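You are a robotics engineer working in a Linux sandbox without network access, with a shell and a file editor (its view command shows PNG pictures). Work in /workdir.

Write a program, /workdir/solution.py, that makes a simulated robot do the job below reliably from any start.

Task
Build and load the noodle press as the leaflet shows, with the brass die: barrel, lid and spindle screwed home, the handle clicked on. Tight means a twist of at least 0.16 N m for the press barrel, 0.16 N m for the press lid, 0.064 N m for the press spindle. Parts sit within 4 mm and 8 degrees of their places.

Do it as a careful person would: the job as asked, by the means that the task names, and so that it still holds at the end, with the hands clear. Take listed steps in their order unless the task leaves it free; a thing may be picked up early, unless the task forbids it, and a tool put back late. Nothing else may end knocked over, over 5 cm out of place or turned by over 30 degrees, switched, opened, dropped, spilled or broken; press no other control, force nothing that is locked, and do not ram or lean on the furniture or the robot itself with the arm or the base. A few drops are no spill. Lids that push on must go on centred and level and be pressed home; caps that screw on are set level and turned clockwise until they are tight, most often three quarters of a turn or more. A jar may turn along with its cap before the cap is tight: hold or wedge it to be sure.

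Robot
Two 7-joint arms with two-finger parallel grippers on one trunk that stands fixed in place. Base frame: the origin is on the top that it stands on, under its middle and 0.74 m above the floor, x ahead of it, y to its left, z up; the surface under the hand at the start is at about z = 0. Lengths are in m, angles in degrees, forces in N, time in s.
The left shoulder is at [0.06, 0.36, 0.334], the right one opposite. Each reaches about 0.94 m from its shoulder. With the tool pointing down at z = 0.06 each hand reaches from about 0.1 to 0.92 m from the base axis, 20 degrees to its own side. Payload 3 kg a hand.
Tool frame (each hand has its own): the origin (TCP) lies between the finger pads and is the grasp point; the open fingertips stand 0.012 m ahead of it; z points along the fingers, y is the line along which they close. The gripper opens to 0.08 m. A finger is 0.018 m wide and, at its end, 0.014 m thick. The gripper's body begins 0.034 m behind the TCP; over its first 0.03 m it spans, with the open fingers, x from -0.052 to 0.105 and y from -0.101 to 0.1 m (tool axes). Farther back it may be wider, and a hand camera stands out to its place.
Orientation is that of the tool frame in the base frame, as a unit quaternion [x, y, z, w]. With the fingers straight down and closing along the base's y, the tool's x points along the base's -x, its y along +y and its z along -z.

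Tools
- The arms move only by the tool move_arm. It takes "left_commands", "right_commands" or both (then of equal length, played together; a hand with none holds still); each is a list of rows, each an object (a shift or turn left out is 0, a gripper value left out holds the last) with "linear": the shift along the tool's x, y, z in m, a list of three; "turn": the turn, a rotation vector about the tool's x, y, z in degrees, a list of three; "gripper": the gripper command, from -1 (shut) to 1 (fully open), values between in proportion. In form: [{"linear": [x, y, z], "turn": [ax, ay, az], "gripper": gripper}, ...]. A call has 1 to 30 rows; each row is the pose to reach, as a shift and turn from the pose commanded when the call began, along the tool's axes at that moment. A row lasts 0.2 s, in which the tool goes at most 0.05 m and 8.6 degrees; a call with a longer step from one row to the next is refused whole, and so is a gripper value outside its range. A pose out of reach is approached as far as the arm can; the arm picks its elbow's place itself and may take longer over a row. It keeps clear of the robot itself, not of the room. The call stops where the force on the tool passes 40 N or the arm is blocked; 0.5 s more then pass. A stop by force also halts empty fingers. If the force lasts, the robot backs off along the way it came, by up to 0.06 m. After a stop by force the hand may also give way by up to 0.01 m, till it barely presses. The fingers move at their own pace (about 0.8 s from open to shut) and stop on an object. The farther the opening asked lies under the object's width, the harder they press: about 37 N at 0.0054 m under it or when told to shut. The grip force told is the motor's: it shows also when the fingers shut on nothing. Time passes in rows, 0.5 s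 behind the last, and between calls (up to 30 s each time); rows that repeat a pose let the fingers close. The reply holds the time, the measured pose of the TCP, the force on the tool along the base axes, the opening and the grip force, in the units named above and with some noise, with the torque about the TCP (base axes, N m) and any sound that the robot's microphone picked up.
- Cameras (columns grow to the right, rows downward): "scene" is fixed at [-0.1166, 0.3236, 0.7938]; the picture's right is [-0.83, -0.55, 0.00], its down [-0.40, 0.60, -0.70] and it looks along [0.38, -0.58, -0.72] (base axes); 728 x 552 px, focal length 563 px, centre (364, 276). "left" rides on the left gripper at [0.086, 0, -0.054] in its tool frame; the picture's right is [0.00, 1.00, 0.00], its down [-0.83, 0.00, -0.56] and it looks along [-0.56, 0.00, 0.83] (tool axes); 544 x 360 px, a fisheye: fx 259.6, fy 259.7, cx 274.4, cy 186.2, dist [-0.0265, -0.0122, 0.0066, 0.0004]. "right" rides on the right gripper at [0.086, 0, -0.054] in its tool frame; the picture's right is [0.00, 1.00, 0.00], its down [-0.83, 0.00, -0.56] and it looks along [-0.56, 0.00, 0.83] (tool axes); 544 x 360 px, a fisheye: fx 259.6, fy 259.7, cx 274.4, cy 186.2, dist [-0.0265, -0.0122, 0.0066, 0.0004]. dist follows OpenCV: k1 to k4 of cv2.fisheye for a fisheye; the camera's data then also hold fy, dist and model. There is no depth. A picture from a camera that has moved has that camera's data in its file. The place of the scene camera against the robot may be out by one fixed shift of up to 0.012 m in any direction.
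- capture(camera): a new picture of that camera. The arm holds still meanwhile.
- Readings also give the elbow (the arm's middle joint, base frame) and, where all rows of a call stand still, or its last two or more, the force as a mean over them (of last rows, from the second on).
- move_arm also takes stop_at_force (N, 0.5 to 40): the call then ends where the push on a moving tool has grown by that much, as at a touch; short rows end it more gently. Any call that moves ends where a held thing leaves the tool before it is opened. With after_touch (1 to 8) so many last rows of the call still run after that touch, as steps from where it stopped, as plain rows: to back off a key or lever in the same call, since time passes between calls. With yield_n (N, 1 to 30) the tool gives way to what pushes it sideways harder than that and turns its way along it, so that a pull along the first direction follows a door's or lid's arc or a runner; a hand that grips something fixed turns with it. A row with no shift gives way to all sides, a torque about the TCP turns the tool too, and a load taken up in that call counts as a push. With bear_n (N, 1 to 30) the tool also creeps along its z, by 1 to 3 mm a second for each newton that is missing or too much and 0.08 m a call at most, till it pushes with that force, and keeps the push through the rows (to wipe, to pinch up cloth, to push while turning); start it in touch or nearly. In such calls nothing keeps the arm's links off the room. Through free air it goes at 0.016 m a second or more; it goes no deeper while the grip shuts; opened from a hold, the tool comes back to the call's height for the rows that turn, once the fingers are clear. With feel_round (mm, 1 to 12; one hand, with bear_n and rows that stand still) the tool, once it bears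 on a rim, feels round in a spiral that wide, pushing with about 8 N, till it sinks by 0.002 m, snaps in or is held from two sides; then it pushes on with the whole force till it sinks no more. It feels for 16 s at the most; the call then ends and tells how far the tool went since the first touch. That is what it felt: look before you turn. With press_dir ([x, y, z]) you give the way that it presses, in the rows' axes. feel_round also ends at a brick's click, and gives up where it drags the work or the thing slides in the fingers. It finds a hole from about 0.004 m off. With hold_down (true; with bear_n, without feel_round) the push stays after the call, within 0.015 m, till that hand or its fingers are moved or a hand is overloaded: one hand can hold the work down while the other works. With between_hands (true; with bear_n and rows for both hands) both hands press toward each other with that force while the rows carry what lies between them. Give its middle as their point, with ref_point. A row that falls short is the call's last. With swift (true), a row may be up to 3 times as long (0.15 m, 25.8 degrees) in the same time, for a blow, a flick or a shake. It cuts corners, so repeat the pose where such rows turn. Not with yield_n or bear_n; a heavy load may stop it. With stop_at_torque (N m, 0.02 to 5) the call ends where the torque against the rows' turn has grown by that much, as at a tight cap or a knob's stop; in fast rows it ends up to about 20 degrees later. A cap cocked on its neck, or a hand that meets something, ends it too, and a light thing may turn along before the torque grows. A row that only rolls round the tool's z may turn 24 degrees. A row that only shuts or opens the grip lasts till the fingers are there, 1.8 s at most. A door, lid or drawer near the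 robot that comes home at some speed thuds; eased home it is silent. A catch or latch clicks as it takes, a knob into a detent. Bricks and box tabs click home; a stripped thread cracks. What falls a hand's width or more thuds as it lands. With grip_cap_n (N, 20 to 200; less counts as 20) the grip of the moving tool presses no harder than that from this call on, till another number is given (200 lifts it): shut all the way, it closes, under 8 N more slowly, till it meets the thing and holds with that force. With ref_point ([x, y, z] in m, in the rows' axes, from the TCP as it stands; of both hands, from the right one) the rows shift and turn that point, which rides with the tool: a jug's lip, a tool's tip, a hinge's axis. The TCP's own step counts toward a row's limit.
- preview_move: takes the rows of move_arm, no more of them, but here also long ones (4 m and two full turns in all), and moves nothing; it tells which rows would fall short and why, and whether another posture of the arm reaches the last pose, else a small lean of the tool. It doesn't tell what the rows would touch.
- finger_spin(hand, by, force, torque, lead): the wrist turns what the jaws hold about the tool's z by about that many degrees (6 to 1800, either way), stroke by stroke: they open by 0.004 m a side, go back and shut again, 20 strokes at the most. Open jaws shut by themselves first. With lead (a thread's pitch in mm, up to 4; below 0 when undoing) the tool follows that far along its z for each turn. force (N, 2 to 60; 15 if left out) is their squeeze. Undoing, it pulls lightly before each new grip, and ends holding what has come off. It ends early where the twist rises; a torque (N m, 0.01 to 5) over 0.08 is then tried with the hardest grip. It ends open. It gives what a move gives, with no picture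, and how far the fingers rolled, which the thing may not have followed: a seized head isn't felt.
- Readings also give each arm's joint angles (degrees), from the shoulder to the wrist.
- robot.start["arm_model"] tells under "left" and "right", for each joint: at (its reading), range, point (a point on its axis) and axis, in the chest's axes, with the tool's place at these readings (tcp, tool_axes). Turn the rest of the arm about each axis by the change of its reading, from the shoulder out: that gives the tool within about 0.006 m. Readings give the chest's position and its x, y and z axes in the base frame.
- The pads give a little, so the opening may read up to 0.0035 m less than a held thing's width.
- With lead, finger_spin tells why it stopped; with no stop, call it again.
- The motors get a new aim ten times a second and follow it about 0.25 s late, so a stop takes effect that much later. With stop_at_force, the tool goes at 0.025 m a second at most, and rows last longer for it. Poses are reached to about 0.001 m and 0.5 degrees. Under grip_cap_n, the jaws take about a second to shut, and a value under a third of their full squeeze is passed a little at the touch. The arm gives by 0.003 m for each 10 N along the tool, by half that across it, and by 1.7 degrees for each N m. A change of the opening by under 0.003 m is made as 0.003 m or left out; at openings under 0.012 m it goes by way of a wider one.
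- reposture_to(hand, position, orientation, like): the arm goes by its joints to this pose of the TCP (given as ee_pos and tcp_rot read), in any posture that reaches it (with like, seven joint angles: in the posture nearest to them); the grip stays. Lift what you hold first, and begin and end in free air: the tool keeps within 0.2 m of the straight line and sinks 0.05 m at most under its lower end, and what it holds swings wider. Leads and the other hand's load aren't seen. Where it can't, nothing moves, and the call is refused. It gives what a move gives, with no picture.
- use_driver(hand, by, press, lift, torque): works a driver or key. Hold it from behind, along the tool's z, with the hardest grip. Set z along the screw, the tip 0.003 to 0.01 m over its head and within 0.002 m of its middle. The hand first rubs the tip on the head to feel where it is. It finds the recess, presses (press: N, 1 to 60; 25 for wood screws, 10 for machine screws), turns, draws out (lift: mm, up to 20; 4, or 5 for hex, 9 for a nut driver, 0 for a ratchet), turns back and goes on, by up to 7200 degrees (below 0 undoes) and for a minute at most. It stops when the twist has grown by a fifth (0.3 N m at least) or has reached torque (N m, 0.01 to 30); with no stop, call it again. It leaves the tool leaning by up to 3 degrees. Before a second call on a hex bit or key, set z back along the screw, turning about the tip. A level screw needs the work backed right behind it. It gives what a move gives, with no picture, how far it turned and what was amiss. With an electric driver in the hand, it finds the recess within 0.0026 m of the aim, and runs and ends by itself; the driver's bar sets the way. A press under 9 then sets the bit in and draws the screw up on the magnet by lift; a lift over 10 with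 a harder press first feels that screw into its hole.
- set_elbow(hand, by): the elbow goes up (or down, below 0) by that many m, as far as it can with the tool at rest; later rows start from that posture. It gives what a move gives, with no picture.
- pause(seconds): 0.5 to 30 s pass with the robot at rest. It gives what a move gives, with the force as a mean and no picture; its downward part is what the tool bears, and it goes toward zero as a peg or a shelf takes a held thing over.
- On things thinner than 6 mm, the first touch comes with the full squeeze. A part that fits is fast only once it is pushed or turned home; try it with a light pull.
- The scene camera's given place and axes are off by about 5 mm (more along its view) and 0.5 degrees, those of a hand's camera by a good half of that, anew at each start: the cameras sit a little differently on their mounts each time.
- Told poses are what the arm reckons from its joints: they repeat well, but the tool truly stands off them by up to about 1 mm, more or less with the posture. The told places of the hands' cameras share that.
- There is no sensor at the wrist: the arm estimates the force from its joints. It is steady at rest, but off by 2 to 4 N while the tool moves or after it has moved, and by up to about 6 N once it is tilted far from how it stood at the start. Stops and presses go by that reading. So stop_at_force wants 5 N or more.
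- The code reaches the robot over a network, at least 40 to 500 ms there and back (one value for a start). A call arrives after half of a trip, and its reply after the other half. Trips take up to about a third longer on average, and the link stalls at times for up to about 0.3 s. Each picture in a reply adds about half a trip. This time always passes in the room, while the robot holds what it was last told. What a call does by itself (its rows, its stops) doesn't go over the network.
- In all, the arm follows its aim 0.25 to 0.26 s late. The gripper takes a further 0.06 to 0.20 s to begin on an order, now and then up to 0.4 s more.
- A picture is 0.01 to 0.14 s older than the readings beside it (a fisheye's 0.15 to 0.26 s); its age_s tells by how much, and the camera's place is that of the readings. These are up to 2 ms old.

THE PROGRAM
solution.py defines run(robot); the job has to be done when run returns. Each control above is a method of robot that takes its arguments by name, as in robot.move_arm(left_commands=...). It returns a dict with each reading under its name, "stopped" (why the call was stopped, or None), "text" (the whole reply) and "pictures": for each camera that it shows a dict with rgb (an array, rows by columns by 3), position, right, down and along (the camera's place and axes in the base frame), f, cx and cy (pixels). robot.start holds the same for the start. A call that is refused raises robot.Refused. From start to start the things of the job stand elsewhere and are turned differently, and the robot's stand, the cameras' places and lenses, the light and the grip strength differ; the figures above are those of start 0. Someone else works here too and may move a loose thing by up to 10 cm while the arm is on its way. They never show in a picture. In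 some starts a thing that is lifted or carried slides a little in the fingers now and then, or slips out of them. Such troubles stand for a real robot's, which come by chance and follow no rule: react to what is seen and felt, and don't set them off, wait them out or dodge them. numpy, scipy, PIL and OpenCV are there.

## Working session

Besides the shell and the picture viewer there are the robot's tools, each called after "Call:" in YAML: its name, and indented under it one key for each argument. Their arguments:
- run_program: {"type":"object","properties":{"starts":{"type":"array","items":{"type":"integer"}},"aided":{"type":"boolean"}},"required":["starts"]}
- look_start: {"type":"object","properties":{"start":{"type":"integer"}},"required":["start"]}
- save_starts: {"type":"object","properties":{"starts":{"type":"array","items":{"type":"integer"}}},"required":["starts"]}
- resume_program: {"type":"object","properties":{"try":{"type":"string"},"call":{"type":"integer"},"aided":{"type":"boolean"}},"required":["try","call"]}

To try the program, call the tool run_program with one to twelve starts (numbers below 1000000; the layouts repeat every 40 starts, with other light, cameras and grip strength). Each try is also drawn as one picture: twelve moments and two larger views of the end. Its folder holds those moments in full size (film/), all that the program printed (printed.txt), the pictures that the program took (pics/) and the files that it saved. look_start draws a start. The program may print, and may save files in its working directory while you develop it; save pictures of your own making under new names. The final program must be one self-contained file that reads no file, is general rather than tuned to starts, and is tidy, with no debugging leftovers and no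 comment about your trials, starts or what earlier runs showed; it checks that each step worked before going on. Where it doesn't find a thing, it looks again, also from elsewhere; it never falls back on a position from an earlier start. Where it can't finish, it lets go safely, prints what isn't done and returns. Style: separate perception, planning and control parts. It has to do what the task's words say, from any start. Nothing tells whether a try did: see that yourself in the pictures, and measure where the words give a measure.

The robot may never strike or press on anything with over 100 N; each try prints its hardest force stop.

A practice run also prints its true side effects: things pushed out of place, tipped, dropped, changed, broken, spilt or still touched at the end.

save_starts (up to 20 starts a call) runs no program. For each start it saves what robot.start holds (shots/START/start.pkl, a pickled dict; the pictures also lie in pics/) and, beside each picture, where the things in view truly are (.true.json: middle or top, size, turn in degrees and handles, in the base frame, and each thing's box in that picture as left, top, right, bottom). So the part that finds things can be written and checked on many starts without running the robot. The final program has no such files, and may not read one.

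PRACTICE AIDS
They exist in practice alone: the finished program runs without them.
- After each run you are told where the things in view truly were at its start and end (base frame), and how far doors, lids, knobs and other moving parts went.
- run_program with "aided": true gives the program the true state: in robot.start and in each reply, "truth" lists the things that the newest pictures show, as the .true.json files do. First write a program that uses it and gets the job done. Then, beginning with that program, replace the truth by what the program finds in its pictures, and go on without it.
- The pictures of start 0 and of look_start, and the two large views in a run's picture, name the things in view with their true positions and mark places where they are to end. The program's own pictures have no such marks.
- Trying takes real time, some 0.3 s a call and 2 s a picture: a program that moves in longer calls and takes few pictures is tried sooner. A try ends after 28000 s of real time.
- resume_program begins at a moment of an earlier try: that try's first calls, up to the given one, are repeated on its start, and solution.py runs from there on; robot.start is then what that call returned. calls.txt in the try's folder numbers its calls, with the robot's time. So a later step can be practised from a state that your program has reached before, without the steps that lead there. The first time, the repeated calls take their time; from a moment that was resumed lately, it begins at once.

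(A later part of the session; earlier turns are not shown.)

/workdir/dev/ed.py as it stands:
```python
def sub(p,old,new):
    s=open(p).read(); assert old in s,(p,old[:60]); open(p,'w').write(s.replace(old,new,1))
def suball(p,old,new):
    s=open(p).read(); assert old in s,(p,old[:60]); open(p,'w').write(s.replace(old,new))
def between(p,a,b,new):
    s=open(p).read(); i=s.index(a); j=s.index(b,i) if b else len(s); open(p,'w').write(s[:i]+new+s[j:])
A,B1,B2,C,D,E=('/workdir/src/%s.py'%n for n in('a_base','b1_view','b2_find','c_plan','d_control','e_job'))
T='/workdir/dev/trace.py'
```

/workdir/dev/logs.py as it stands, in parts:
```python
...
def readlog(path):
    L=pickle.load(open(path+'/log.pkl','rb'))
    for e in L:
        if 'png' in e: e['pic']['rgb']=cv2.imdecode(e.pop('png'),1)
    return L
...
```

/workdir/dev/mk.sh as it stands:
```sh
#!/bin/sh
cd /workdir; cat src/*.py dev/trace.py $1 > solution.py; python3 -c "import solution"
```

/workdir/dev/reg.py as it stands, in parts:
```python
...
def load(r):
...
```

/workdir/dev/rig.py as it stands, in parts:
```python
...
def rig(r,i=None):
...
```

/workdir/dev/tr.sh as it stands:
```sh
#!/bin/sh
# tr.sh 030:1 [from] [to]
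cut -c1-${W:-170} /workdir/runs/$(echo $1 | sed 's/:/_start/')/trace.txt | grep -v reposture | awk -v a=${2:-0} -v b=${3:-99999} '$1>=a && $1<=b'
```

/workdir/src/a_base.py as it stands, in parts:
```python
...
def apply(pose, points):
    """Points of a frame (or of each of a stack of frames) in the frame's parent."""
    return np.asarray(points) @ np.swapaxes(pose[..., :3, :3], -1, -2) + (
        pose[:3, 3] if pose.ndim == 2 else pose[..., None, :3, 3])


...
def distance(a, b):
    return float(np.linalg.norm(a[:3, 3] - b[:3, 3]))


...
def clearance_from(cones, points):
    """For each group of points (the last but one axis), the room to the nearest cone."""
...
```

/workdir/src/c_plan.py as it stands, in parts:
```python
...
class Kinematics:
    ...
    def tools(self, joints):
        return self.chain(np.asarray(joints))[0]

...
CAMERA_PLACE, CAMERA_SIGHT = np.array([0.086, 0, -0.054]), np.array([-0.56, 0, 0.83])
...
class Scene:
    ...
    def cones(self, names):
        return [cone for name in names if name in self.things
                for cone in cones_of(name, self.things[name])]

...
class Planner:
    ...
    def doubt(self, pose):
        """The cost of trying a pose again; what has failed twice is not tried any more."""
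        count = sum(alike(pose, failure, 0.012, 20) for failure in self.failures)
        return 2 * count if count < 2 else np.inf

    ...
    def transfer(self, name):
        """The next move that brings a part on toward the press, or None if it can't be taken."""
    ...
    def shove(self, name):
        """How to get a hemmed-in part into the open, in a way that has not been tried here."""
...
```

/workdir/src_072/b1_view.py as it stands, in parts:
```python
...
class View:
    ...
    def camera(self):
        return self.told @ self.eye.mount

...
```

View /workdir/v/a.png

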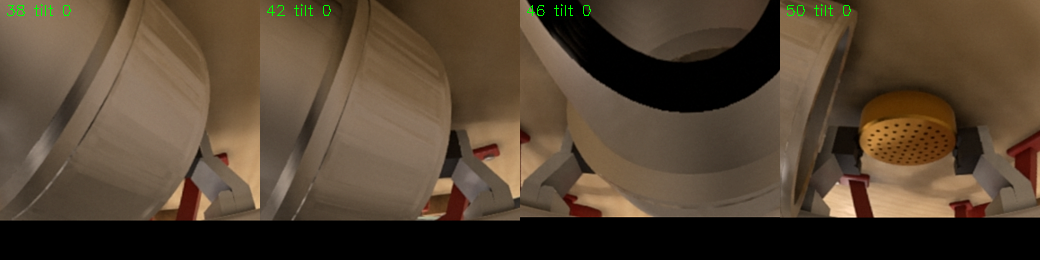

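```bash
cd /workdir && sed -n 95,560p src/c_plan.py
```

```text
        wrist[..., 2] = self.shoulder[2]
        return self.other_shoulder.clearance(wrist).min(axis=1)


HAND_BODY = np.vstack([
    box_points((-0.018, 0.018), np.linspace(-0.1, 0.1, 15), (-0.034,)),
    box_points((-0.009, 0, 0.009), (-0.014, 0, 0.014), (-0.034,)),
    box_points((-0.023, 0.023), np.linspace(-0.102, 0.102, 9), (-0.06, -0.11)),
    box_points((0.0,), (-0.102, 0.102), (-0.034, -0.06, -0.085, -0.14)),
    box_points((-0.053, -0.035), (-0.018, 0, 0.018), (-0.043, -0.063, -0.083)),
    box_points((0.075,), (-0.017, 0, 0.017), (-0.058, -0.08)),
    box_points((0.094,), (-0.017, 0, 0.017), (-0.047, -0.083)),
    box_points((0.109,), (-0.017, 0, 0.017), (-0.068,)),
    box_points((0.04, 0.058), (-0.008, 0.008), (-0.075,)),
    drum(0.046, -0.19, -0.11).surface(rings=3, around=10),
])
PALM = (((0, 0, -0.047), (0.018, 0.1, 0.013)),   # its two boxes, by their middles and half sizes
        ((0, 0, -0.085), (0.023, 0.102, 0.025)))
LINK_RADIUS = 0.065
CAMERA_PLACE, CAMERA_SIGHT = np.array([0.086, 0, -0.054]), np.array([-0.56, 0, 0.83])


def finger_points(opening):
    """Points on the outside of both fingers, in the tool's frame."""
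    finger = np.vstack([box_points((-0.009, 0, 0.009), (0.0, 0.014), (FINGERTIP, 0.0)),
                        box_points((-0.011, 0.011), (0.021, 0.027), (-0.014, -0.024))])
    finger[:, 1] += opening / 2
    return np.vstack([finger, finger * (1, -1, 1)])


def hand_points(opening):
    return np.vstack([HAND_BODY, finger_points(opening)])


class Scene:
    """What is known of the table: the robot's own feet, the things of the job, and clutter."""

    WALL = 0.775   # how far ahead the table ends

    def __init__(self, shoulders):
        self.fixed = [drum(0.052, 0, 0.045), Cone((0.012, 0, 0.04), (-0.15, 0, 0.9), 0.036, 0.036),
                      Cone((-0.1, 0, 0.095), (0.072, 0, 0.095), 0.034, 0.034)]
        for x, y, _ in shoulders:
            self.fixed += [drum(0.092, 0, 0.16, at=(x, y)), drum(0.08, 0.16, 0.42, at=(x, y))]
        self.guards = [drum(0.107, 0.05, 0.16, at=(x, y)) for x, y, _ in shoulders]
        self.things = {}
        self.press = ["stand"]
        self.clutter = None

    def without(self, name):
        scene = copy(self)
        scene.things = {other: pose for other, pose in self.things.items() if other != name}
        return scene

    def on_axis(self, height, yaw=0.0):
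        """An upright pose on the press's axis."""
        return frame((*self.things["stand"][:2, 3], height), turn(UP, yaw))

    def over_press(self, pose):
        return distance(pose, self.on_axis(pose[2, 3])) < 0.02

    def mount(self, name, pose):
        """Note that a part now sits on the press, as high and turned as in `pose`."""
        height = PARTS[name].home if name == "dough" else pose[2, 3]
        self.things[name] = self.on_axis(height, heading(pose[:3, 0]))
        self.press.append(name)

    def cones(self, names):
        return [cone for name in names if name in self.things
                for cone in cones_of(name, self.things[name])]

    def clearance(self, points, without=(), guarded=True):
        """For each group of points, the room to the nearest obstacle other than the table.  The
        guards are the berth that the robot gives its own feet."""
        cones = self.fixed + self.guards * guarded
        cones += self.cones(name for name in self.things if name not in without)
        if self.clutter is None:
            unknown = points[..., 2] - Clutter.TALLEST
        else:
            unknown = self.clutter.clearance(points)
        unknown = np.minimum(unknown, self.WALL - points[..., 0])
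        return np.minimum(clearance_from(cones, points), unknown.min(axis=-1))

    def palm_room(self, tools, without=()):
        """At each pose, the room between the hand's broad faces and the things, whose tips and
        rims could slip between any points that stand for the hand."""
        low, high = bounds(tools[:, :3, 3])
        points = np.vstack([apply(pose, surface_of(name)[::2]) for name, pose in self.things.items()
                            if name not in without] or [np.zeros((0, 3))])
        points = points[np.all((points > low - 0.18) & (points < high + 0.18), axis=1)]
        local = apply(np.linalg.inv(tools), points)
        return np.min([np.linalg.norm(np.maximum(np.abs(local - middle) - half, 0), axis=-1)
                       for middle, half in PALM], axis=(0, 2), initial=0.2)


@dataclass(frozen=True)
class Part:
    """How a part is held and where it goes.  The last heights are those of its underside."""
    width: float        # between the fingers
    bare: float         # the length of its lower end that the fingers leave free
    middles: tuple      # where along its axis it may be taken when it lies on its side
    wobble: float       # the tilt from which it still settles upright on the table
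    rim: float          # where it would catch on the rim of what takes it
    seat: float         # where the hand lets go of it
    home: float         # where it ends
    push: float         # the force with which it is set in
    pitch: float = 0.0  # of its thread, in millimetres
    torque: float = 0.0

    @property
    def thread(self):
        """The turn that takes it from its seat home."""
        return 360 * 1000 * (self.seat - self.home) / self.pitch


PARTS = {
    "die": Part(0.044, 0.006, (0.007,), 35, 0.072, 0.067, 0.067, 10),
    "barrel": Part(0.051, 0.063, (0.074, 0.058, 0.042), 8, 0.081, 0.068, 0.062, 7, 3, 0.4),
    "dough": Part(0.040, 0.046, (0.042, 0.030), 4, 0.154, 0.110, 0.081, 6),
    "piston": Part(0.044, 0.011, (0.013,), 25, 0.154, 0.144, 0.141, 10),
    "lid": Part(0.058, 0.008, (0.015,), 25, 0.154, 0.149, 0.143, 7, 3, 0.4),
    "spindle": Part(0.020, 0.068, (0.079,), 0, 0.180, 0.179, 0.167, 6, 4, 0.2),
    "handle": Part(0.026, 0.004, (), 42, 0.267, 0.254, 0.253, 14),
}
HANDLE_YAW = 90.0
GRIP_WIDTH = 0.02    # of the handle's grips, by which it is taken where its hub can't be
STARTING_TURN = 150
STUB_SLIDE = 0.027   # how much lower the spindle hangs by its stub than by its hexagon


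@dataclass
class Grasp:
    arm: object
    name: str
    tool: np.ndarray
    in_hand: np.ndarray
    width: float
    opening: float
    cost: float
    view: View = None   # of the part in the fingers, before it was lifted
    dangles: bool = False   # whether the spindle has slid down until the fingers caught its stub

    @property
    def steady(self):
        """Whether the part can be pushed into its place without swivelling between the pads."""
        offset = abs(self.in_hand[:3, 3] @ self.in_hand[:3, 0])
        return self.name != "handle" or offset < (0.04 if abs(self.in_hand[1, 2]) > 0.9 else 0.015)

    @property
    def style(self):
        """What all grasps share that hold a part in the same way but for a turn about its axis."""
        axis, place = self.in_hand[:3, 2], self.in_hand[:3, 3]
        return (self.arm.name, self.name, *np.rint(20 * axis), *np.rint(500 * place))


@dataclass
class Transfer:
    """One grasp and where it takes the part: onto the press, or to another pose on the table."""
    grasp: Grasp
    goal: np.ndarray
    rest: np.ndarray = None   # how it then comes to lie, if on the table


@dataclass
class Shove:
    """A shift of a part along the table, with the fingertips behind it or on its top."""
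    arm: object
    tool: np.ndarray
    shift: np.ndarray
    on_top: bool


class Planner:
    """Chooses arms, grasps, viewpoints and routes that keep clear of everything in the scene."""

    LEAST_ROOM = 0.003
    LEAST_MARGIN = 4.0
    HOVER = 0.06
    SHOVE_OPENING = 0.018
    HEIGHTS = np.arange(0.03, 0.43, 0.01)
    OPEN = np.array([0.42, 0.2])   # a place where the left arm has room all round

    def __init__(self, scene, arms):
        self.scene, self.arms = scene, arms
        self.failures = []   # poses at which taking or shoving a part has not worked
        self.barred = {arm: [] for arm in arms}   # tool poses that an arm has found no way to

    def doubt(self, pose):
        """The cost of trying a pose again; what has failed twice is not tried any more."""
        count = sum(alike(pose, failure, 0.012, 20) for failure in self.failures)
        return 2 * count if count < 2 else np.inf

    @staticmethod
    def burden(arm):
        """The points of the hand and of what it holds, and the name of that."""
        points, grasp = hand_points(arm.gap), arm.grasp
        if grasp is None:
            return points, ()
        return np.vstack([points, apply(grasp.in_hand, surface_of(grasp.name))]), (grasp.name,)

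    def hand_room(self, tools, points, without):
        return np.minimum(self.scene.clearance(apply(tools, points), without),
                          self.scene.palm_room(tools, without))

    def room(self, arm, tools, joints, points, without=()):
        """At each pose: the room around these points of the hand and around the arm, and the
        height of the lowest of them."""
        placed, links = apply(tools, points), arm.kinematics.links(joints)[:, 5:]
        shoulder = [arm.kinematics.other_shoulder]
        rest = np.minimum(self.scene.clearance(links, without), clearance_from(shoulder, links))
        rooms = [self.hand_room(tools, points, without), clearance_from(shoulder, placed),
                 rest - LINK_RADIUS + 0.02, self.elbow_room(arm, joints, (0,))]
        return (np.min(rooms, axis=0),
                np.minimum(placed[..., 2].min(axis=1), links[..., 2].min(axis=1) - LINK_RADIUS))

    def elbow_room(self, arm, joints, sags=(-55, -30, 0, 30, 55)):
        """The room between the forearm and the press, wherever the arm may put its elbow."""
        forearm = arm.kinematics.forearm(joints, sags)
        return clearance_from(self.scene.cones(self.scene.press), forearm) - LINK_RADIUS - 0.01

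    def rate(self, arm, tools, points, without=(), hover=HOVER, lengthwise=False):
        """The cost of working at each pose and of coming to it, from above or along the fingers;
        infinite where unfit."""
        costs = np.full(len(tools), np.inf)
        backs = hover * np.where(lengthwise, -tools[:, :3, 2], UP)
        fit = np.flatnonzero(apply(tools, points)[..., 2].min(axis=1) > 0.0015)
        for share in (0, 0.25, 0.5, 0.75):
            passed = shifted(tools[fit], share * backs[fit])
            fit = fit[self.hand_room(passed, points, without) > self.LEAST_ROOM]
        if len(fit):
            stages = np.concatenate([tools[fit], shifted(tools[fit], backs[fit])])
            joints, margin = arm.kinematics.solve(stages)
            room, lowest = self.room(arm, stages, joints, points, without)
            margin, room, lowest = (values.reshape(2, -1).min(axis=0)
                                    for values in (margin, room, lowest))
            lean = np.arccos(np.clip(-tools[fit, 2, 2], -1, 1))
            elbow, wrist = joints[:len(fit), [3, 6]].T
            cost = (0.012 / np.clip(room, 1e-4, 0.03) + 12 / np.clip(margin, 0.01, 30)
                    + np.abs(wrist + 45) / 500 + np.maximum(elbow - 145, 0) / 50)
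            cost += lean * (1 + lean)
            cost += np.clip(3 - arm.kinematics.passing_room(joints[:len(fit)]) / 0.03, 0, 1.5)
            cost += np.clip(1 - self.elbow_room(arm, joints[:len(fit)]) / 0.03, 0, 1.5)
            good = (room > self.LEAST_ROOM) & (margin > self.LEAST_MARGIN) & (lowest > 0.0015)
            costs[fit[good]] = cost[good]
        for pose in self.barred[arm]:
            costs += 3 * ((np.linalg.norm(tools[:, :3, 3] - pose[:3, 3], axis=1) < 0.08)
                          & (np.sum(tools[:, :3, :3] * pose[:3, :3], axis=(1, 2)) > 2.8))
        return costs

    def viewpoint(self, arm, target, reach, yaw, lean=0.0, spread=180):
        """The fit pose nearest to this yaw and lean whose camera has `target` `reach` ahead."""
        choices = np.array([(swing, tip) for swing in range(-spread, spread + 1, 15)
                            for tip in (0, -15, 15, -30, 30)])
        tools = np.array([frame(target, hand_axes(yaw + swing, lean + tip))
                          @ frame(-CAMERA_PLACE - reach * CAMERA_SIGHT) for swing, tip in choices])
        costs = self.rate(arm, tools, hand_points(arm.gap), hover=0.01)
        costs += np.abs(choices) @ (1 / 60, 1 / 12)
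        return tools[np.argmin(costs)] if np.isfinite(costs.min()) else None

    def grip_poses(self, pose, step):
        """Tool poses that take the handle by one of its grips."""
        bar, rolls, leans = pose[:3, 0], (0, 10, -10), range(-40, 41, step + 5)
        if pose[2, 2] < -0.7:
            rolls, leans = (0,), (30, -30, 42, -42)
        return [frame(apply(pose, (along, 0, 0.0125)),
                      turn(bar, roll) @ hand_axes(heading(way * bar), lean))
                for along in (0.03, -0.03, 0.06, -0.06) for way in (1, -1)
                for roll in rolls for lean in leans]

    def grasp_poses(self, name, pose, step):
        """Tool poses that take a part, at every `step` degrees of the hand's yaw and lean."""
        part, axis = PARTS[name], pose[:3, 2]
        leans = np.arange(-60, 61, step)
        if abs(axis[2]) < 0.7:
            return [frame(apply(pose, along * UP) + lift * UP,
                          hand_axes(heading(axis) + flip, lean))
                    for along in part.middles for flip in (0, 180) for lean in leans
                    for lift in {0, 0.008 * propped(name, pose)}]
        yaws = {"handle": (0, 180), "spindle": range(0, 360, 60)}.get(name, np.arange(0, 360, step))
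        poses = []
        for lean in leans[np.abs(leans) <= 45]:
            dip = apply(frame(axes=hand_axes(0, lean)), finger_points(0))[:, 2].min()
            along = part.bare - dip if axis[2] > 0 else min(0.014, KINDS[name].height / 2)
            poses += [frame(apply(pose, along * UP), hand_axes(heading(pose[:3, 0]) + yaw, lean))
                      for yaw in yaws]
        return poses

    def grasps(self, name, pose, step=15, spares=(0.018, 0.010), by_grip=False):
        """The fit grasps on a part at `pose`: the best of each style, the best first."""
        by_grip = name == "handle" and (by_grip or pose[2, 2] < 0.7)
        found, width = [], GRIP_WIDTH if by_grip else PARTS[name].width
        for spare in spares:
            opening = min(width + spare, 0.08)
            tools = np.array(self.grip_poses(pose, step) if by_grip
                             else self.grasp_poses(name, pose, step))
            lowest = apply(tools, finger_points(opening))[..., 2].min(axis=1)
            tools[:, 2, 3] += np.maximum(0.0025 - lowest, 0)
            tools = tools[clearance_from(cones_of(name, pose), apply(tools, HAND_BODY)) > 0.001]
            doubts = [self.doubt(tool) + 50 * by_grip * distance(tool, pose) for tool in tools]
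            for arm in self.arms:
                costs = self.rate(arm, tools, hand_points(opening), (name,))
                costs = costs + 0.012 / spare + doubts
                found += [Grasp(arm, name, tool, np.linalg.inv(tool) @ pose, width, opening, cost)
                          for tool, cost in zip(tools, costs) if np.isfinite(cost)]
        styles = {}
        for grasp in sorted(found, key=lambda grasp: grasp.cost):
            styles.setdefault(grasp.style, grasp)
        return list(styles.values())

    def allows(self, grasp, planned):
        """Whether a grasp is still fit now that it has been corrected from its planned pose."""
        if not alike(grasp.tool, planned, 0.015, 12):
            return False
        cost = self.rate(grasp.arm, grasp.tool[None], hand_points(grasp.opening), (grasp.name,))[0]
        return np.isfinite(cost) or alike(grasp.tool, planned, 0.005, 6)

    def seat(self, grasp):
        """The best pose on the press for a part that is held this way, and its cost."""
        name, part, yaws = grasp.name, PARTS[grasp.name], np.arange(0, 360, 15)
        poses = np.array([self.scene.on_axis(part.seat, yaw) for yaw in yaws])
        tools = poses @ np.linalg.inv(grasp.in_hand)
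        costs = self.rate(grasp.arm, tools, hand_points(grasp.width + 0.012),
                          [*self.scene.press, name], hover=part.rim - part.seat + 0.03)
        press = self.scene.cones(self.scene.press)
        costs[clearance_from(press, apply(tools, finger_points(grasp.width))) < 0.0002] = np.inf
        costs[clearance_from(press, apply(tools, HAND_BODY)) < 0.005] = np.inf
        if name == "spindle":
            costs = np.max([np.roll(costs, ahead) for ahead in range(STARTING_TURN // 15 + 2)], 0)
        if name == "handle":
            costs += np.abs(wrap(yaws - HANDLE_YAW, 180)) / 30
        return poses[np.argmin(costs)], costs.min()

    def from_above(self, name, arms):
        """An arm and an upright tool pose for it that takes a part where it sits on the press."""
        pose = self.scene.things[name]
        height = max(pose[2, 3], PARTS[name].rim - 0.04) + PARTS[name].bare + FINGERTIP
        yaws = heading(pose[:3, 0]) + np.arange(0, 360, 180 if name == "handle" else 15)
        place = self.scene.on_axis(height)[:3, 3]
        tools, choices = np.array([frame(place, hand_axes(yaw)) for yaw in yaws]), []
        for rank, arm in enumerate(arms):
            costs = self.rate(arm, tools, hand_points(0.08), self.scene.press, hover=0.05)
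            costs += 0.5 * rank + np.array([angle_between(tool, arm.aim) for tool in tools]) / 1000
            choices.append((costs.min(), rank, arm, tools[np.argmin(costs)]))
        cost, _, arm, tool = min(choices)
        if not np.isfinite(cost):
            raise Trouble(f"neither hand gets at the {name} on the press")
        return arm, tool

    def straight_to_press(self, grasps):
        """The best transfer with one of these grasps that ends on the press, or None."""
        best, least = None, np.inf
        for grasp in grasps:
            if grasp.steady and grasp.cost + 0.8 < least:
                goal, cost = self.seat(grasp)
                if grasp.cost + cost < least:
                    best, least = Transfer(grasp, goal), grasp.cost + cost
        return best

    def spots(self, name, near, count=8):
        """Places on the bare table with much room around them, the best first."""
        places = box_points(np.arange(0.16, 0.56, 0.02), np.arange(-0.5, 0.51, 0.02), (0.008,))
        places = places[self.scene.clutter.bare(places)]
        room = self.scene.clearance(places[:, None], (name,))
        merit = np.where(room > 0.045, np.minimum(room, 0.13), -np.inf)
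        merit -= 0.04 * np.linalg.norm(places - near, axis=1)
        chosen = []
        while len(chosen) < count and np.isfinite(merit.max()):
            chosen.append(places[np.argmax(merit)])
            merit[np.linalg.norm(places - chosen[-1], axis=1) < 0.09] = -np.inf
        return chosen

    def attitudes(self, grasp):
        """Ways to tip the held part and let go, each as: how many quarter turns from upright it
        then rests, its axes when let go, its axes at rest, and a cost."""
        name, pose = grasp.name, grasp.tool @ grasp.in_hand
        if name == "handle" and pose[2, 2] < -0.7:   # it goes end over end, and topples at the last
            for swing in (105, -105, 115, -115, 125, -125):
                held, settled = (turn(pose[:3, 1], angle) @ pose[:3, :3] for angle in (swing, 180))
                yield 0, held, settled, (180 - abs(swing)) / 15
            return
        pivot = pose[:3, 0] if name == "handle" else grasp.tool[:3, 1]
        now = np.degrees(np.arctan2(np.cross(UP, pose[:3, 2]) @ pivot, pose[2, 2]))
        for rest in KINDS[name].rests:
            wobble = PARTS[name].wobble if rest == 0 or name == "handle" else 6
            for angle in {wrap(rest), wrap(-rest)}:
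                swing = wrap(angle - now)
                if abs(swing) < 100 and rest < abs(now) + 20:
                    for short in np.unique(np.linspace(0, wobble * (abs(swing) > 45), 4)):
                        yield (round(rest / 90), turn(pivot, swing - np.sign(swing) * short)
                               @ pose[:3, :3], turn(pivot, swing) @ pose[:3, :3], short / 15)

    def lay_downs(self, grasp, spots):
        """Fit ways to set the held part on these spots, each as: its quarter turns from upright,
        a cost, its pose when let go, and its pose at rest."""
        name, yaws, ways = grasp.name, range(0, 360, 30), []
        points = np.vstack([hand_points(grasp.opening), apply(grasp.in_hand, surface_of(name))])
        for quarters, held, settled, penalty in self.attitudes(grasp):
            poses = np.array([on_table(name, turn(UP, yaw) @ held, spot)
                              for spot in spots for yaw in yaws])
            tools = poses @ np.linalg.inv(grasp.in_hand)
            drop = max(0.003 - apply(tools[0], hand_points(grasp.opening))[:, 2].min(), 0)
            if drop > 0.0006 * PARTS[name].wobble:
                continue
            costs = self.rate(grasp.arm, shifted(tools, (drop + 0.002) * UP), points, (name,))
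            for index, row in enumerate(costs.reshape(len(spots), -1)):
                pose = shifted(poses[index * len(yaws) + np.argmin(row)], drop * UP)
                rest = on_table(name, pose[:3, :3] @ held.T @ settled, spots[index])
                ways.append((quarters, row.min() + penalty + 100 * drop + 0.1 * index, pose, rest))
        return sorted((way for way in ways if np.isfinite(way[1])), key=lambda way: way[:2])

    def way_down(self, grasp):
        """Where to lay a long part that can't be stood up again, foot first, to take it anew."""
        name, arm = grasp.name, grasp.arm
        slanted = [hand_axes(yaw, lean) @ grasp.in_hand[:3, :3]
                   for yaw in range(0, 360, 30) for lean in range(-60, 61, 15)]
        poses = np.array([on_table(name, axes, spot) for spot in self.spots(name, arm.aim[:3, 3])
                          for axes in slanted if 0 < axes[2, 2] < 0.6]).reshape(-1, 4, 4)
        tools = shifted(poses @ np.linalg.inv(grasp.in_hand), 0.002 * UP)
        costs = self.rate(arm, tools, *self.burden(arm)) if len(tools) else []
        ways = [Transfer(grasp, poses[index], resting(
                    name, KINDS[name].rests[0], heading(poses[index, :3, 2]) + 90,
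                    middle_of(name, poses[index])))
                for index in np.argsort(costs)[:16] if np.isfinite(costs[index])]
        if not ways:
            raise Trouble(f"there is no place to lay the {name} down")
        return next((way for way in ways if self.straight_to_press(
            self.grasps(name, way.rest, spares=(0.018,)))), ways[0])

    def sweeps(self, name, shifts, without=()):
        """Which of these shifts a part can make from where it is without running into anything."""
        skin = apply(self.scene.things[name], surface_of(name))
        stages = np.linspace(0 * shifts, shifts, 9)[:, :, None]
        room = self.scene.clearance(skin + stages, (name, *without), guarded=False)
        return np.all(room > np.minimum(room[0] - 0.003, 0.002), axis=0)

    def transfer(self, name):
        """The next move that brings a part on toward the press, or None if it can't be taken."""
        pose = self.scene.things[name]
        if pose[2, 3] < 0.05 and not self.sweeps(name, 0.1 * UP[None], ("block", "saucer"))[0]:
            return None
        spots = self.spots(name, pose[:3, 3])
        passes = [{}, {"step": 5, "spares": (0.007,)}]
        if name == "handle":
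            passes.append({"step": 5, "spares": (0.01,), "by_grip": True})
        for options in passes:
            grasps = self.grasps(name, pose, **options)
            direct = self.straight_to_press(grasps)
            if direct:
                return direct
            ways = [(quarters, grasp.cost + cost, Transfer(grasp, goal, rest))
                    for grasp in grasps[:16]
                    for quarters, cost, goal, rest in self.lay_downs(grasp, spots)[:6]]
            for quarters, _, transfer in sorted(ways, key=lambda way: way[:2])[:12]:
                if 0 < quarters < round(tilt_of(pose) / 90) or self.straight_to_press(
                        self.grasps(name, transfer.rest, spares=(0.018,))):
                    return transfer
        return None

    def shoves(self, name, shift):
        """Yields each arm's best way to give a part this shift, with its cost."""
        pose, way = self.scene.things[name], unit(shift)
        skin, points = apply(pose, surface_of(name)), hand_points(self.SHOVE_OPENING)
        top = np.append(middle_of(name, pose)[:2], skin[:, 2].max())
        swings, leans, _ = box_points(range(0, 360, 30), (0, 20, -20, 35, -35, 46, -50, 55), (0,)).T
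        above = np.array([frame(top, hand_axes(heading(way) + swing, lean)) @ frame(-FINGERTIP * UP)
                          for swing, lean in zip(swings, leans)])
```

```bash
cd /workdir && W=200 dev/tr.sh 075:23 300 520 | grep -n -i -B8 -A8 TROUBLE | head -60; cat dev/h5.py
```

```text
"""first plan for each part in logged runs: h5.py glob out"""
import sys; sys.path.insert(0,'/workdir/dev')
import env
if len(sys.argv)>3: exec(''.join(open(f).read() for f in sorted(env.glob.glob(sys.argv[3]+'/*.py'))),env.__dict__)
from rig import *
out={}
for d in sorted(sum((glob.glob('runs/'+g) for g in sys.argv[1].split(',')),[])):
    r=d[5:].replace('_start',':'); rig(r); _,S=pickle.load(open('/tmp/rig_%s.pkl'%d[5:],'rb'))
    for name in PARTS:
        i=next((j for j,e in enumerate(S) if e[0]=='confirm '+name),None)
        if i is None: continue
        sc,pl=rig(r,i); t0=time.process_time(); t=pl.transfer(name)
        out[r,name]=(None if t is None else ('P' if t.rest is None else 'T',t.grasp.arm.name,round(180-tilt_of(t.grasp.tool)),round(t.grasp.cost,1)),time.process_time()-t0)
pickle.dump(out,open(sys.argv[2],'wb'))
```

```bash
cd /workdir && grep -n -B7 -A6 TROUBLE runs/075_start23/trace.txt | grep -v reposture | cut -c1-200; grep -h "gripped" runs/07[0-5]_*/trace.txt | awk '{split($4,a,"/"); if (a[1]<0.2) print}' | cut -c1-160; grep -h "gripped" runs/07[0-5]_*/trace.txt | wc -l
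```

```text
14- 223.4  slide 24 0.70 [-0.0, 0.0, -0.0] 0.0 deg err [-0.8, 2.3, -0.1] tilt 93/93 (before err [-0.8, 2.3, -0.1] tilt 93/93)
15- 228.4   feel False to 0.0267 at [418.7, 204.9, 28.0] part z 0.0301 [1.1, -0.2, 1.2]
16- 242.0  see 26 dough 0.69 True err [-0.5, -0.1, 0.0] tilt 0/0
17- 242.0  see 26 barrel 0.40 True err [-0.2, -0.4, 0.7] tilt 93/93
18- 242.0  plan barrel right press lean 30->63 open 0.069 cost 2.4 cpu 1.3
19- 250.6  see 27 barrel 0.51 True err [-1.5, 0.4, 0.7] tilt 93/93
20- 260.5  gripped 28 0.29/1.00 moved [-4.7, 0.0, 2.8] 0.0 deg err [-1.6, 5.8, 0.7] tilt 93/93 gap 0.0499 
21: 260.5 TROUBLE the barrel does not sit between the fingers as it should
22- 260.5 RECOVER barrel [0.424, 0.172, 0.027]
23- 275.1  see 30 dough 0.68 True err [-0.7, -0.0, 0.0] tilt 0/0
24- 275.1  see 30 barrel 0.37 True err [-0.2, -0.0, 0.7] tilt 93/93
25- 275.1  plan barrel left press lean 30->63 open 0.069 cost 2.3 cpu 1.2
26- 296.8  see 31 barrel 0.45 True err [-1.0, -0.9, 0.7] tilt 93/93
27- 310.8  gripped 32 0.28/1.00 moved [0.5, 0.0, 0.3] 0.0 deg err [0.3, -0.5, 0.7] tilt 93/93 gap 0.0501 
 667.6  gripped 40 0.18/1.00 moved [0.7, 0.0, 0.2] 0.0 deg err [-0.5, -0.1, 0.0] tilt 0/1 yaw -23/-53.0 gap 0.0195 
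 915.1  gripped 47 0.17/1.00 moved [-1.6, 0.0, -0.0] 0.0 deg err [1.3, -0.4, -0.5] tilt 0/0 yaw 149/149.0 gap 0.0250 
 289.9  gripped 28 0.19/1.00 moved [0.5, 0.0, 0.5] 0.0 deg err [-0.8, 0.5, 0.7] tilt 93/93 gap 0.0500 
 324.2  gripped 38 0.00/1.00 moved [0.0, 0.0, 0.0] 0.0 deg err [-0.3, -1.3, -0.0] tilt 0/0 gap 0.0433 
 356.5  gripped 42 0.00/1.00 moved [0.0, 0.0, 0.0] 0.0 deg err [-0.3, -1.0, 0.0] tilt 0/0 gap 0.0432 
 390.3  gripped 46 0.00/1.00 moved [0.0, 0.0, 0.0] 0.0 deg err [0.4, -1.1, 0.0] tilt 0/0 gap 0.0433 
255
```

```bash
cd /workdir && cp -r src src_075 && python3 - <<'EOF'
exec(open('/workdir/dev/ed.py').read())
sub(C,'''            doubts = [self.doubt(tool) + 50 * by_grip * distance(tool, pose) for tool in tools]
''','''            doubts = [self.doubt(tool) + 50 * by_grip * distance(tool, pose) for tool in tools]
            doubts += 3.0 * self.blind(name, tools)
''')
sub(C,'''    def grasps(self, name, pose, step=15''','''    def blind(self, name, tools):
        """At which of these poses something would hide a part in the fingers from the camera."""
        others = self.scene.cones(other for other in self.scene.things if other != name)
        return clearance_from(others, apply(tools, np.linspace(CAMERA_PLACE, (0, 0, 0), 8))) < 0

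    def grasps(self, name, pose, step=15''')
sub(C,'''            doubts = [self.doubt(tool) + 50 * by_grip * distance(tool, pose) for tool in tools]
            doubts += 3.0 * self.blind(name, tools)
''','''            doubts = 3 * self.blind(name, tools) + [
                self.doubt(tool) + 50 * by_grip * distance(tool, pose) for tool in tools]
''')
EOF
grep -n "def clearance_from" -A14 src/a_base.py; dev/mk.sh; cat dev/rig.py | head -60
```

```text
134:def clearance_from(cones, points):
135-    """For each group of points (the last but one axis), the room to the nearest cone."""
136-    room = np.full(points.shape[:-2], 0.2)
137-    low, high = bounds(points)
138-    for cone in cones:
139-        reach = max(cone.start_radius, cone.end_radius) + 0.12
140-        ends = np.array([cone.start, cone.end])
141-        if np.all(ends.max(axis=0) + reach > low) and np.all(ends.min(axis=0) - reach < high):
142-            room = np.minimum(room, cone.clearance(points).min(axis=-1))
143-    return room
144-
145-
146-def drum(radius, bottom, top, top_radius=None, at=(0, 0)):
147-    return Cone((*at, bottom), (*at, top), radius, top_radius or radius)
148-
"""rig(run): scene + planner rebuilt from a logged run (survey views for the clutter, things from log entry i)"""
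from env import *
class FA:
    def __init__(s,st,n):
        s.name=n; s.kinematics=Kinematics(st,n); s.side=s.kinematics.side; s.gap=.08; s.parked=False; s.grasp=None
        s.aim=frame((0.42,0.44*s.side,0.36),hand_axes(0)); s.joints=s.kinematics.solve(s.aim[None])[0][0]
def rig(r,i=None):
    r='runs/'+r.replace(':','_start'); k=int(r.split('start')[1]); cache='/tmp/rig_%s.pkl'%r.split('/')[1]
    st=pickle.load(open('shots/%d/start.pkl'%(k%20),'rb')); arms=[FA(st,n) for n in('left','right')]; sc=Scene([a.kinematics.shoulder for a in arms])
    if not os.path.exists(cache):
        L=readlog(r); n=next(j for j,e in enumerate(L) if not e['tag'].startswith('sweep')); vs=[]
        for e in L[:n]:
            eye=Eye(); eye.wood=[x for x in L[n:] if x['arm']==e['arm']][0]['wood']; vs.append(View(e['pic'],eye,e['tool'],e['gap']))
        sc.things=dict(L[n]['things']); cl=Clutter(Chart(vs),sc.fixed+sc.guards+sc.cones(KINDS))
        cl.chart=cl.known=None; pickle.dump((cl.__dict__,[(e['tag'],e['things'],e['mounted']) for e in L]),open(cache,'wb'))
    d,S=pickle.load(open(cache,'rb')); sc.clutter=Clutter.__new__(Clutter); sc.clutter.__dict__=d
    if i is None: i=next(j for j,e in enumerate(S) if e[0].startswith('confirm'))
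    sc.things={k:v.copy() for k,v in S[i][1].items()}; sc.press=list(S[i][2])
    return sc,Planner(sc,arms)
def plot(sc,c,half=.22,n=440,extra=(),mark=None):
    a=(np.arange(n)/n*2-1)*half; P=np.stack([c[0]-a[:,None]+0*a,c[1]-a[None]+0*a[:,None],0*a[:,None]+0*a],-1)
    h=ndimage.map_coordinates(sc.clutter.heights,np.moveaxis(((P-sc.clutter.corner)/Clutter.CELL)[...,:2],-1,0),order=0)
    im=np.zeros((n,n,3),np.uint8)+30; im[h>0]=np.c_[np.clip(90+h[h>0]*1500,0,255),0*h[h>0]+60,0*h[h>0]+60]
    f=lambda p:np.rint(np.stack([(c[1]-p[...,1])/half+1,(c[0]-p[...,0])/half+1],-1)*n/2).astype(np.int32)
    for name,cones in [('',sc.fixed)]+[(k,sc.cones([k])) for k in sc.things]:
        for cone in cones: cv2.polylines(im,[cv2.convexHull(f(cone.surface(2,24)))],True,(255,255,0) if name==mark else (200,200,200),1)
    for pts in extra:
        for p in f(pts): cv2.circle(im,tuple(p.tolist()),1,(0,255,0),-1)
    return im
```

```bash
cd /workdir && (timeout 560 python3 dev/h5.py "075_*" /tmp/new.pkl > /tmp/n.log 2>&1 ; timeout 280 python3 dev/h5.py "075_*" /tmp/old.pkl src_075 > /tmp/o.log 2>&1); tail -3 /tmp/n.log /tmp/o.log; python3 -c "
import pickle
a=pickle.load(open('/tmp/old.pkl','rb'));b=pickle.load(open('/tmp/new.pkl','rb'))
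print(len(a),len(b),sum(v[1] for v in a.values()),sum(v[1] for v in b.values()))
for k in a:
    if a[k][0]!=b[k][0]: print(k,a[k][0],b[k][0])
"
```

```text
84 84 62.88349771200003 61.568932750000045tail: option used in invalid context -- 3
```

```bash
cd /workdir && cat > /tmp/t.py <<'EOF'
import sys; sys.path.insert(0,'/workdir/dev')
from rig import *
for i in (37,38,42,46,50):
    sc,pl=rig('075:29',i); t=pl.transfer('die'); L=readlog('runs/075_start29')
    print(i, t and (t.grasp.arm.name, round(t.grasp.cost,1), pl.blind('die',t.grasp.tool[None])), 'logged tool blind:', pl.blind('die',L[i]['tool'][None]))
EOF
python3 /tmp/t.py
```

```text
37 ('left', np.float64(4.2), array([False])) logged tool blind: [False]
38 ('left', np.float64(8.1), array([ True])) logged tool blind: [ True]
42 ('left', np.float64(7.4), array([ True])) logged tool blind: [ True]
46 ('left', np.float64(7.0), array([ True])) logged tool blind: [ True]
50 ('left', np.float64(6.8), array([ True])) logged tool blind: [False]
```

```bash
cd /workdir && python3 - <<'EOF'
exec(open('/workdir/dev/ed.py').read())
sub(C,'''            doubts = 3 * self.blind(name, tools) + [
                self.doubt(tool) + 50 * by_grip * distance(tool, pose) for tool in tools]
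''','''            tools = tools[~self.blind(name, tools)]
            doubts = [self.doubt(tool) + 50 * by_grip * distance(tool, pose) for tool in tools]
''')
EOF
dev/mk.sh; cat > /tmp/t.py <<'EOF'
import sys; sys.path.insert(0,'/workdir/dev')
from rig import *
for i in (37,38,42,46,50):
    sc,pl=rig('075:29',i); t=pl.transfer('die')
    if t is None:
        s=pl.shove('die'); print(i,'shove',s.arm.name,s.shift.round(3),s.on_top)
    else: print(i, (t.grasp.arm.name, round(t.grasp.cost,1),t.grasp.opening, pl.blind('die',t.grasp.tool[None])))
EOF
python3 /tmp/t.py; timeout 500 python3 dev/h5.py "075_*,074_*,072_*" /tmp/new.pkl > /tmp/n.log 2>&1 & timeout 500 python3 dev/h5.py "075_*,074_*,072_*" /tmp/old.pkl src_075 > /tmp/o.log 2>&1; wait; python3 -c "
import pickle
a=pickle.load(open('/tmp/old.pkl','rb'));b=pickle.load(open('/tmp/new.pkl','rb'))
print(len(a),len(b),sum(v[1] for v in a.values()),sum(v[1] for v in b.values()))
for k in a:
    if a[k][0]!=b[k][0]: print(k,a[k][0],b[k][0])
"
```

```text
37 ('left', np.float64(4.2), 0.051, array([False]))
38 ('left', np.float64(4.3), 0.051, array([False]))
42 ('left', np.float64(4.3), 0.051, array([False]))
46 ('left', np.float64(4.6), 0.051, array([False]))
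50 ('left', np.float64(4.7), 0.051, array([False]))
180 180 133.87678594199997 133.85334862500002
```

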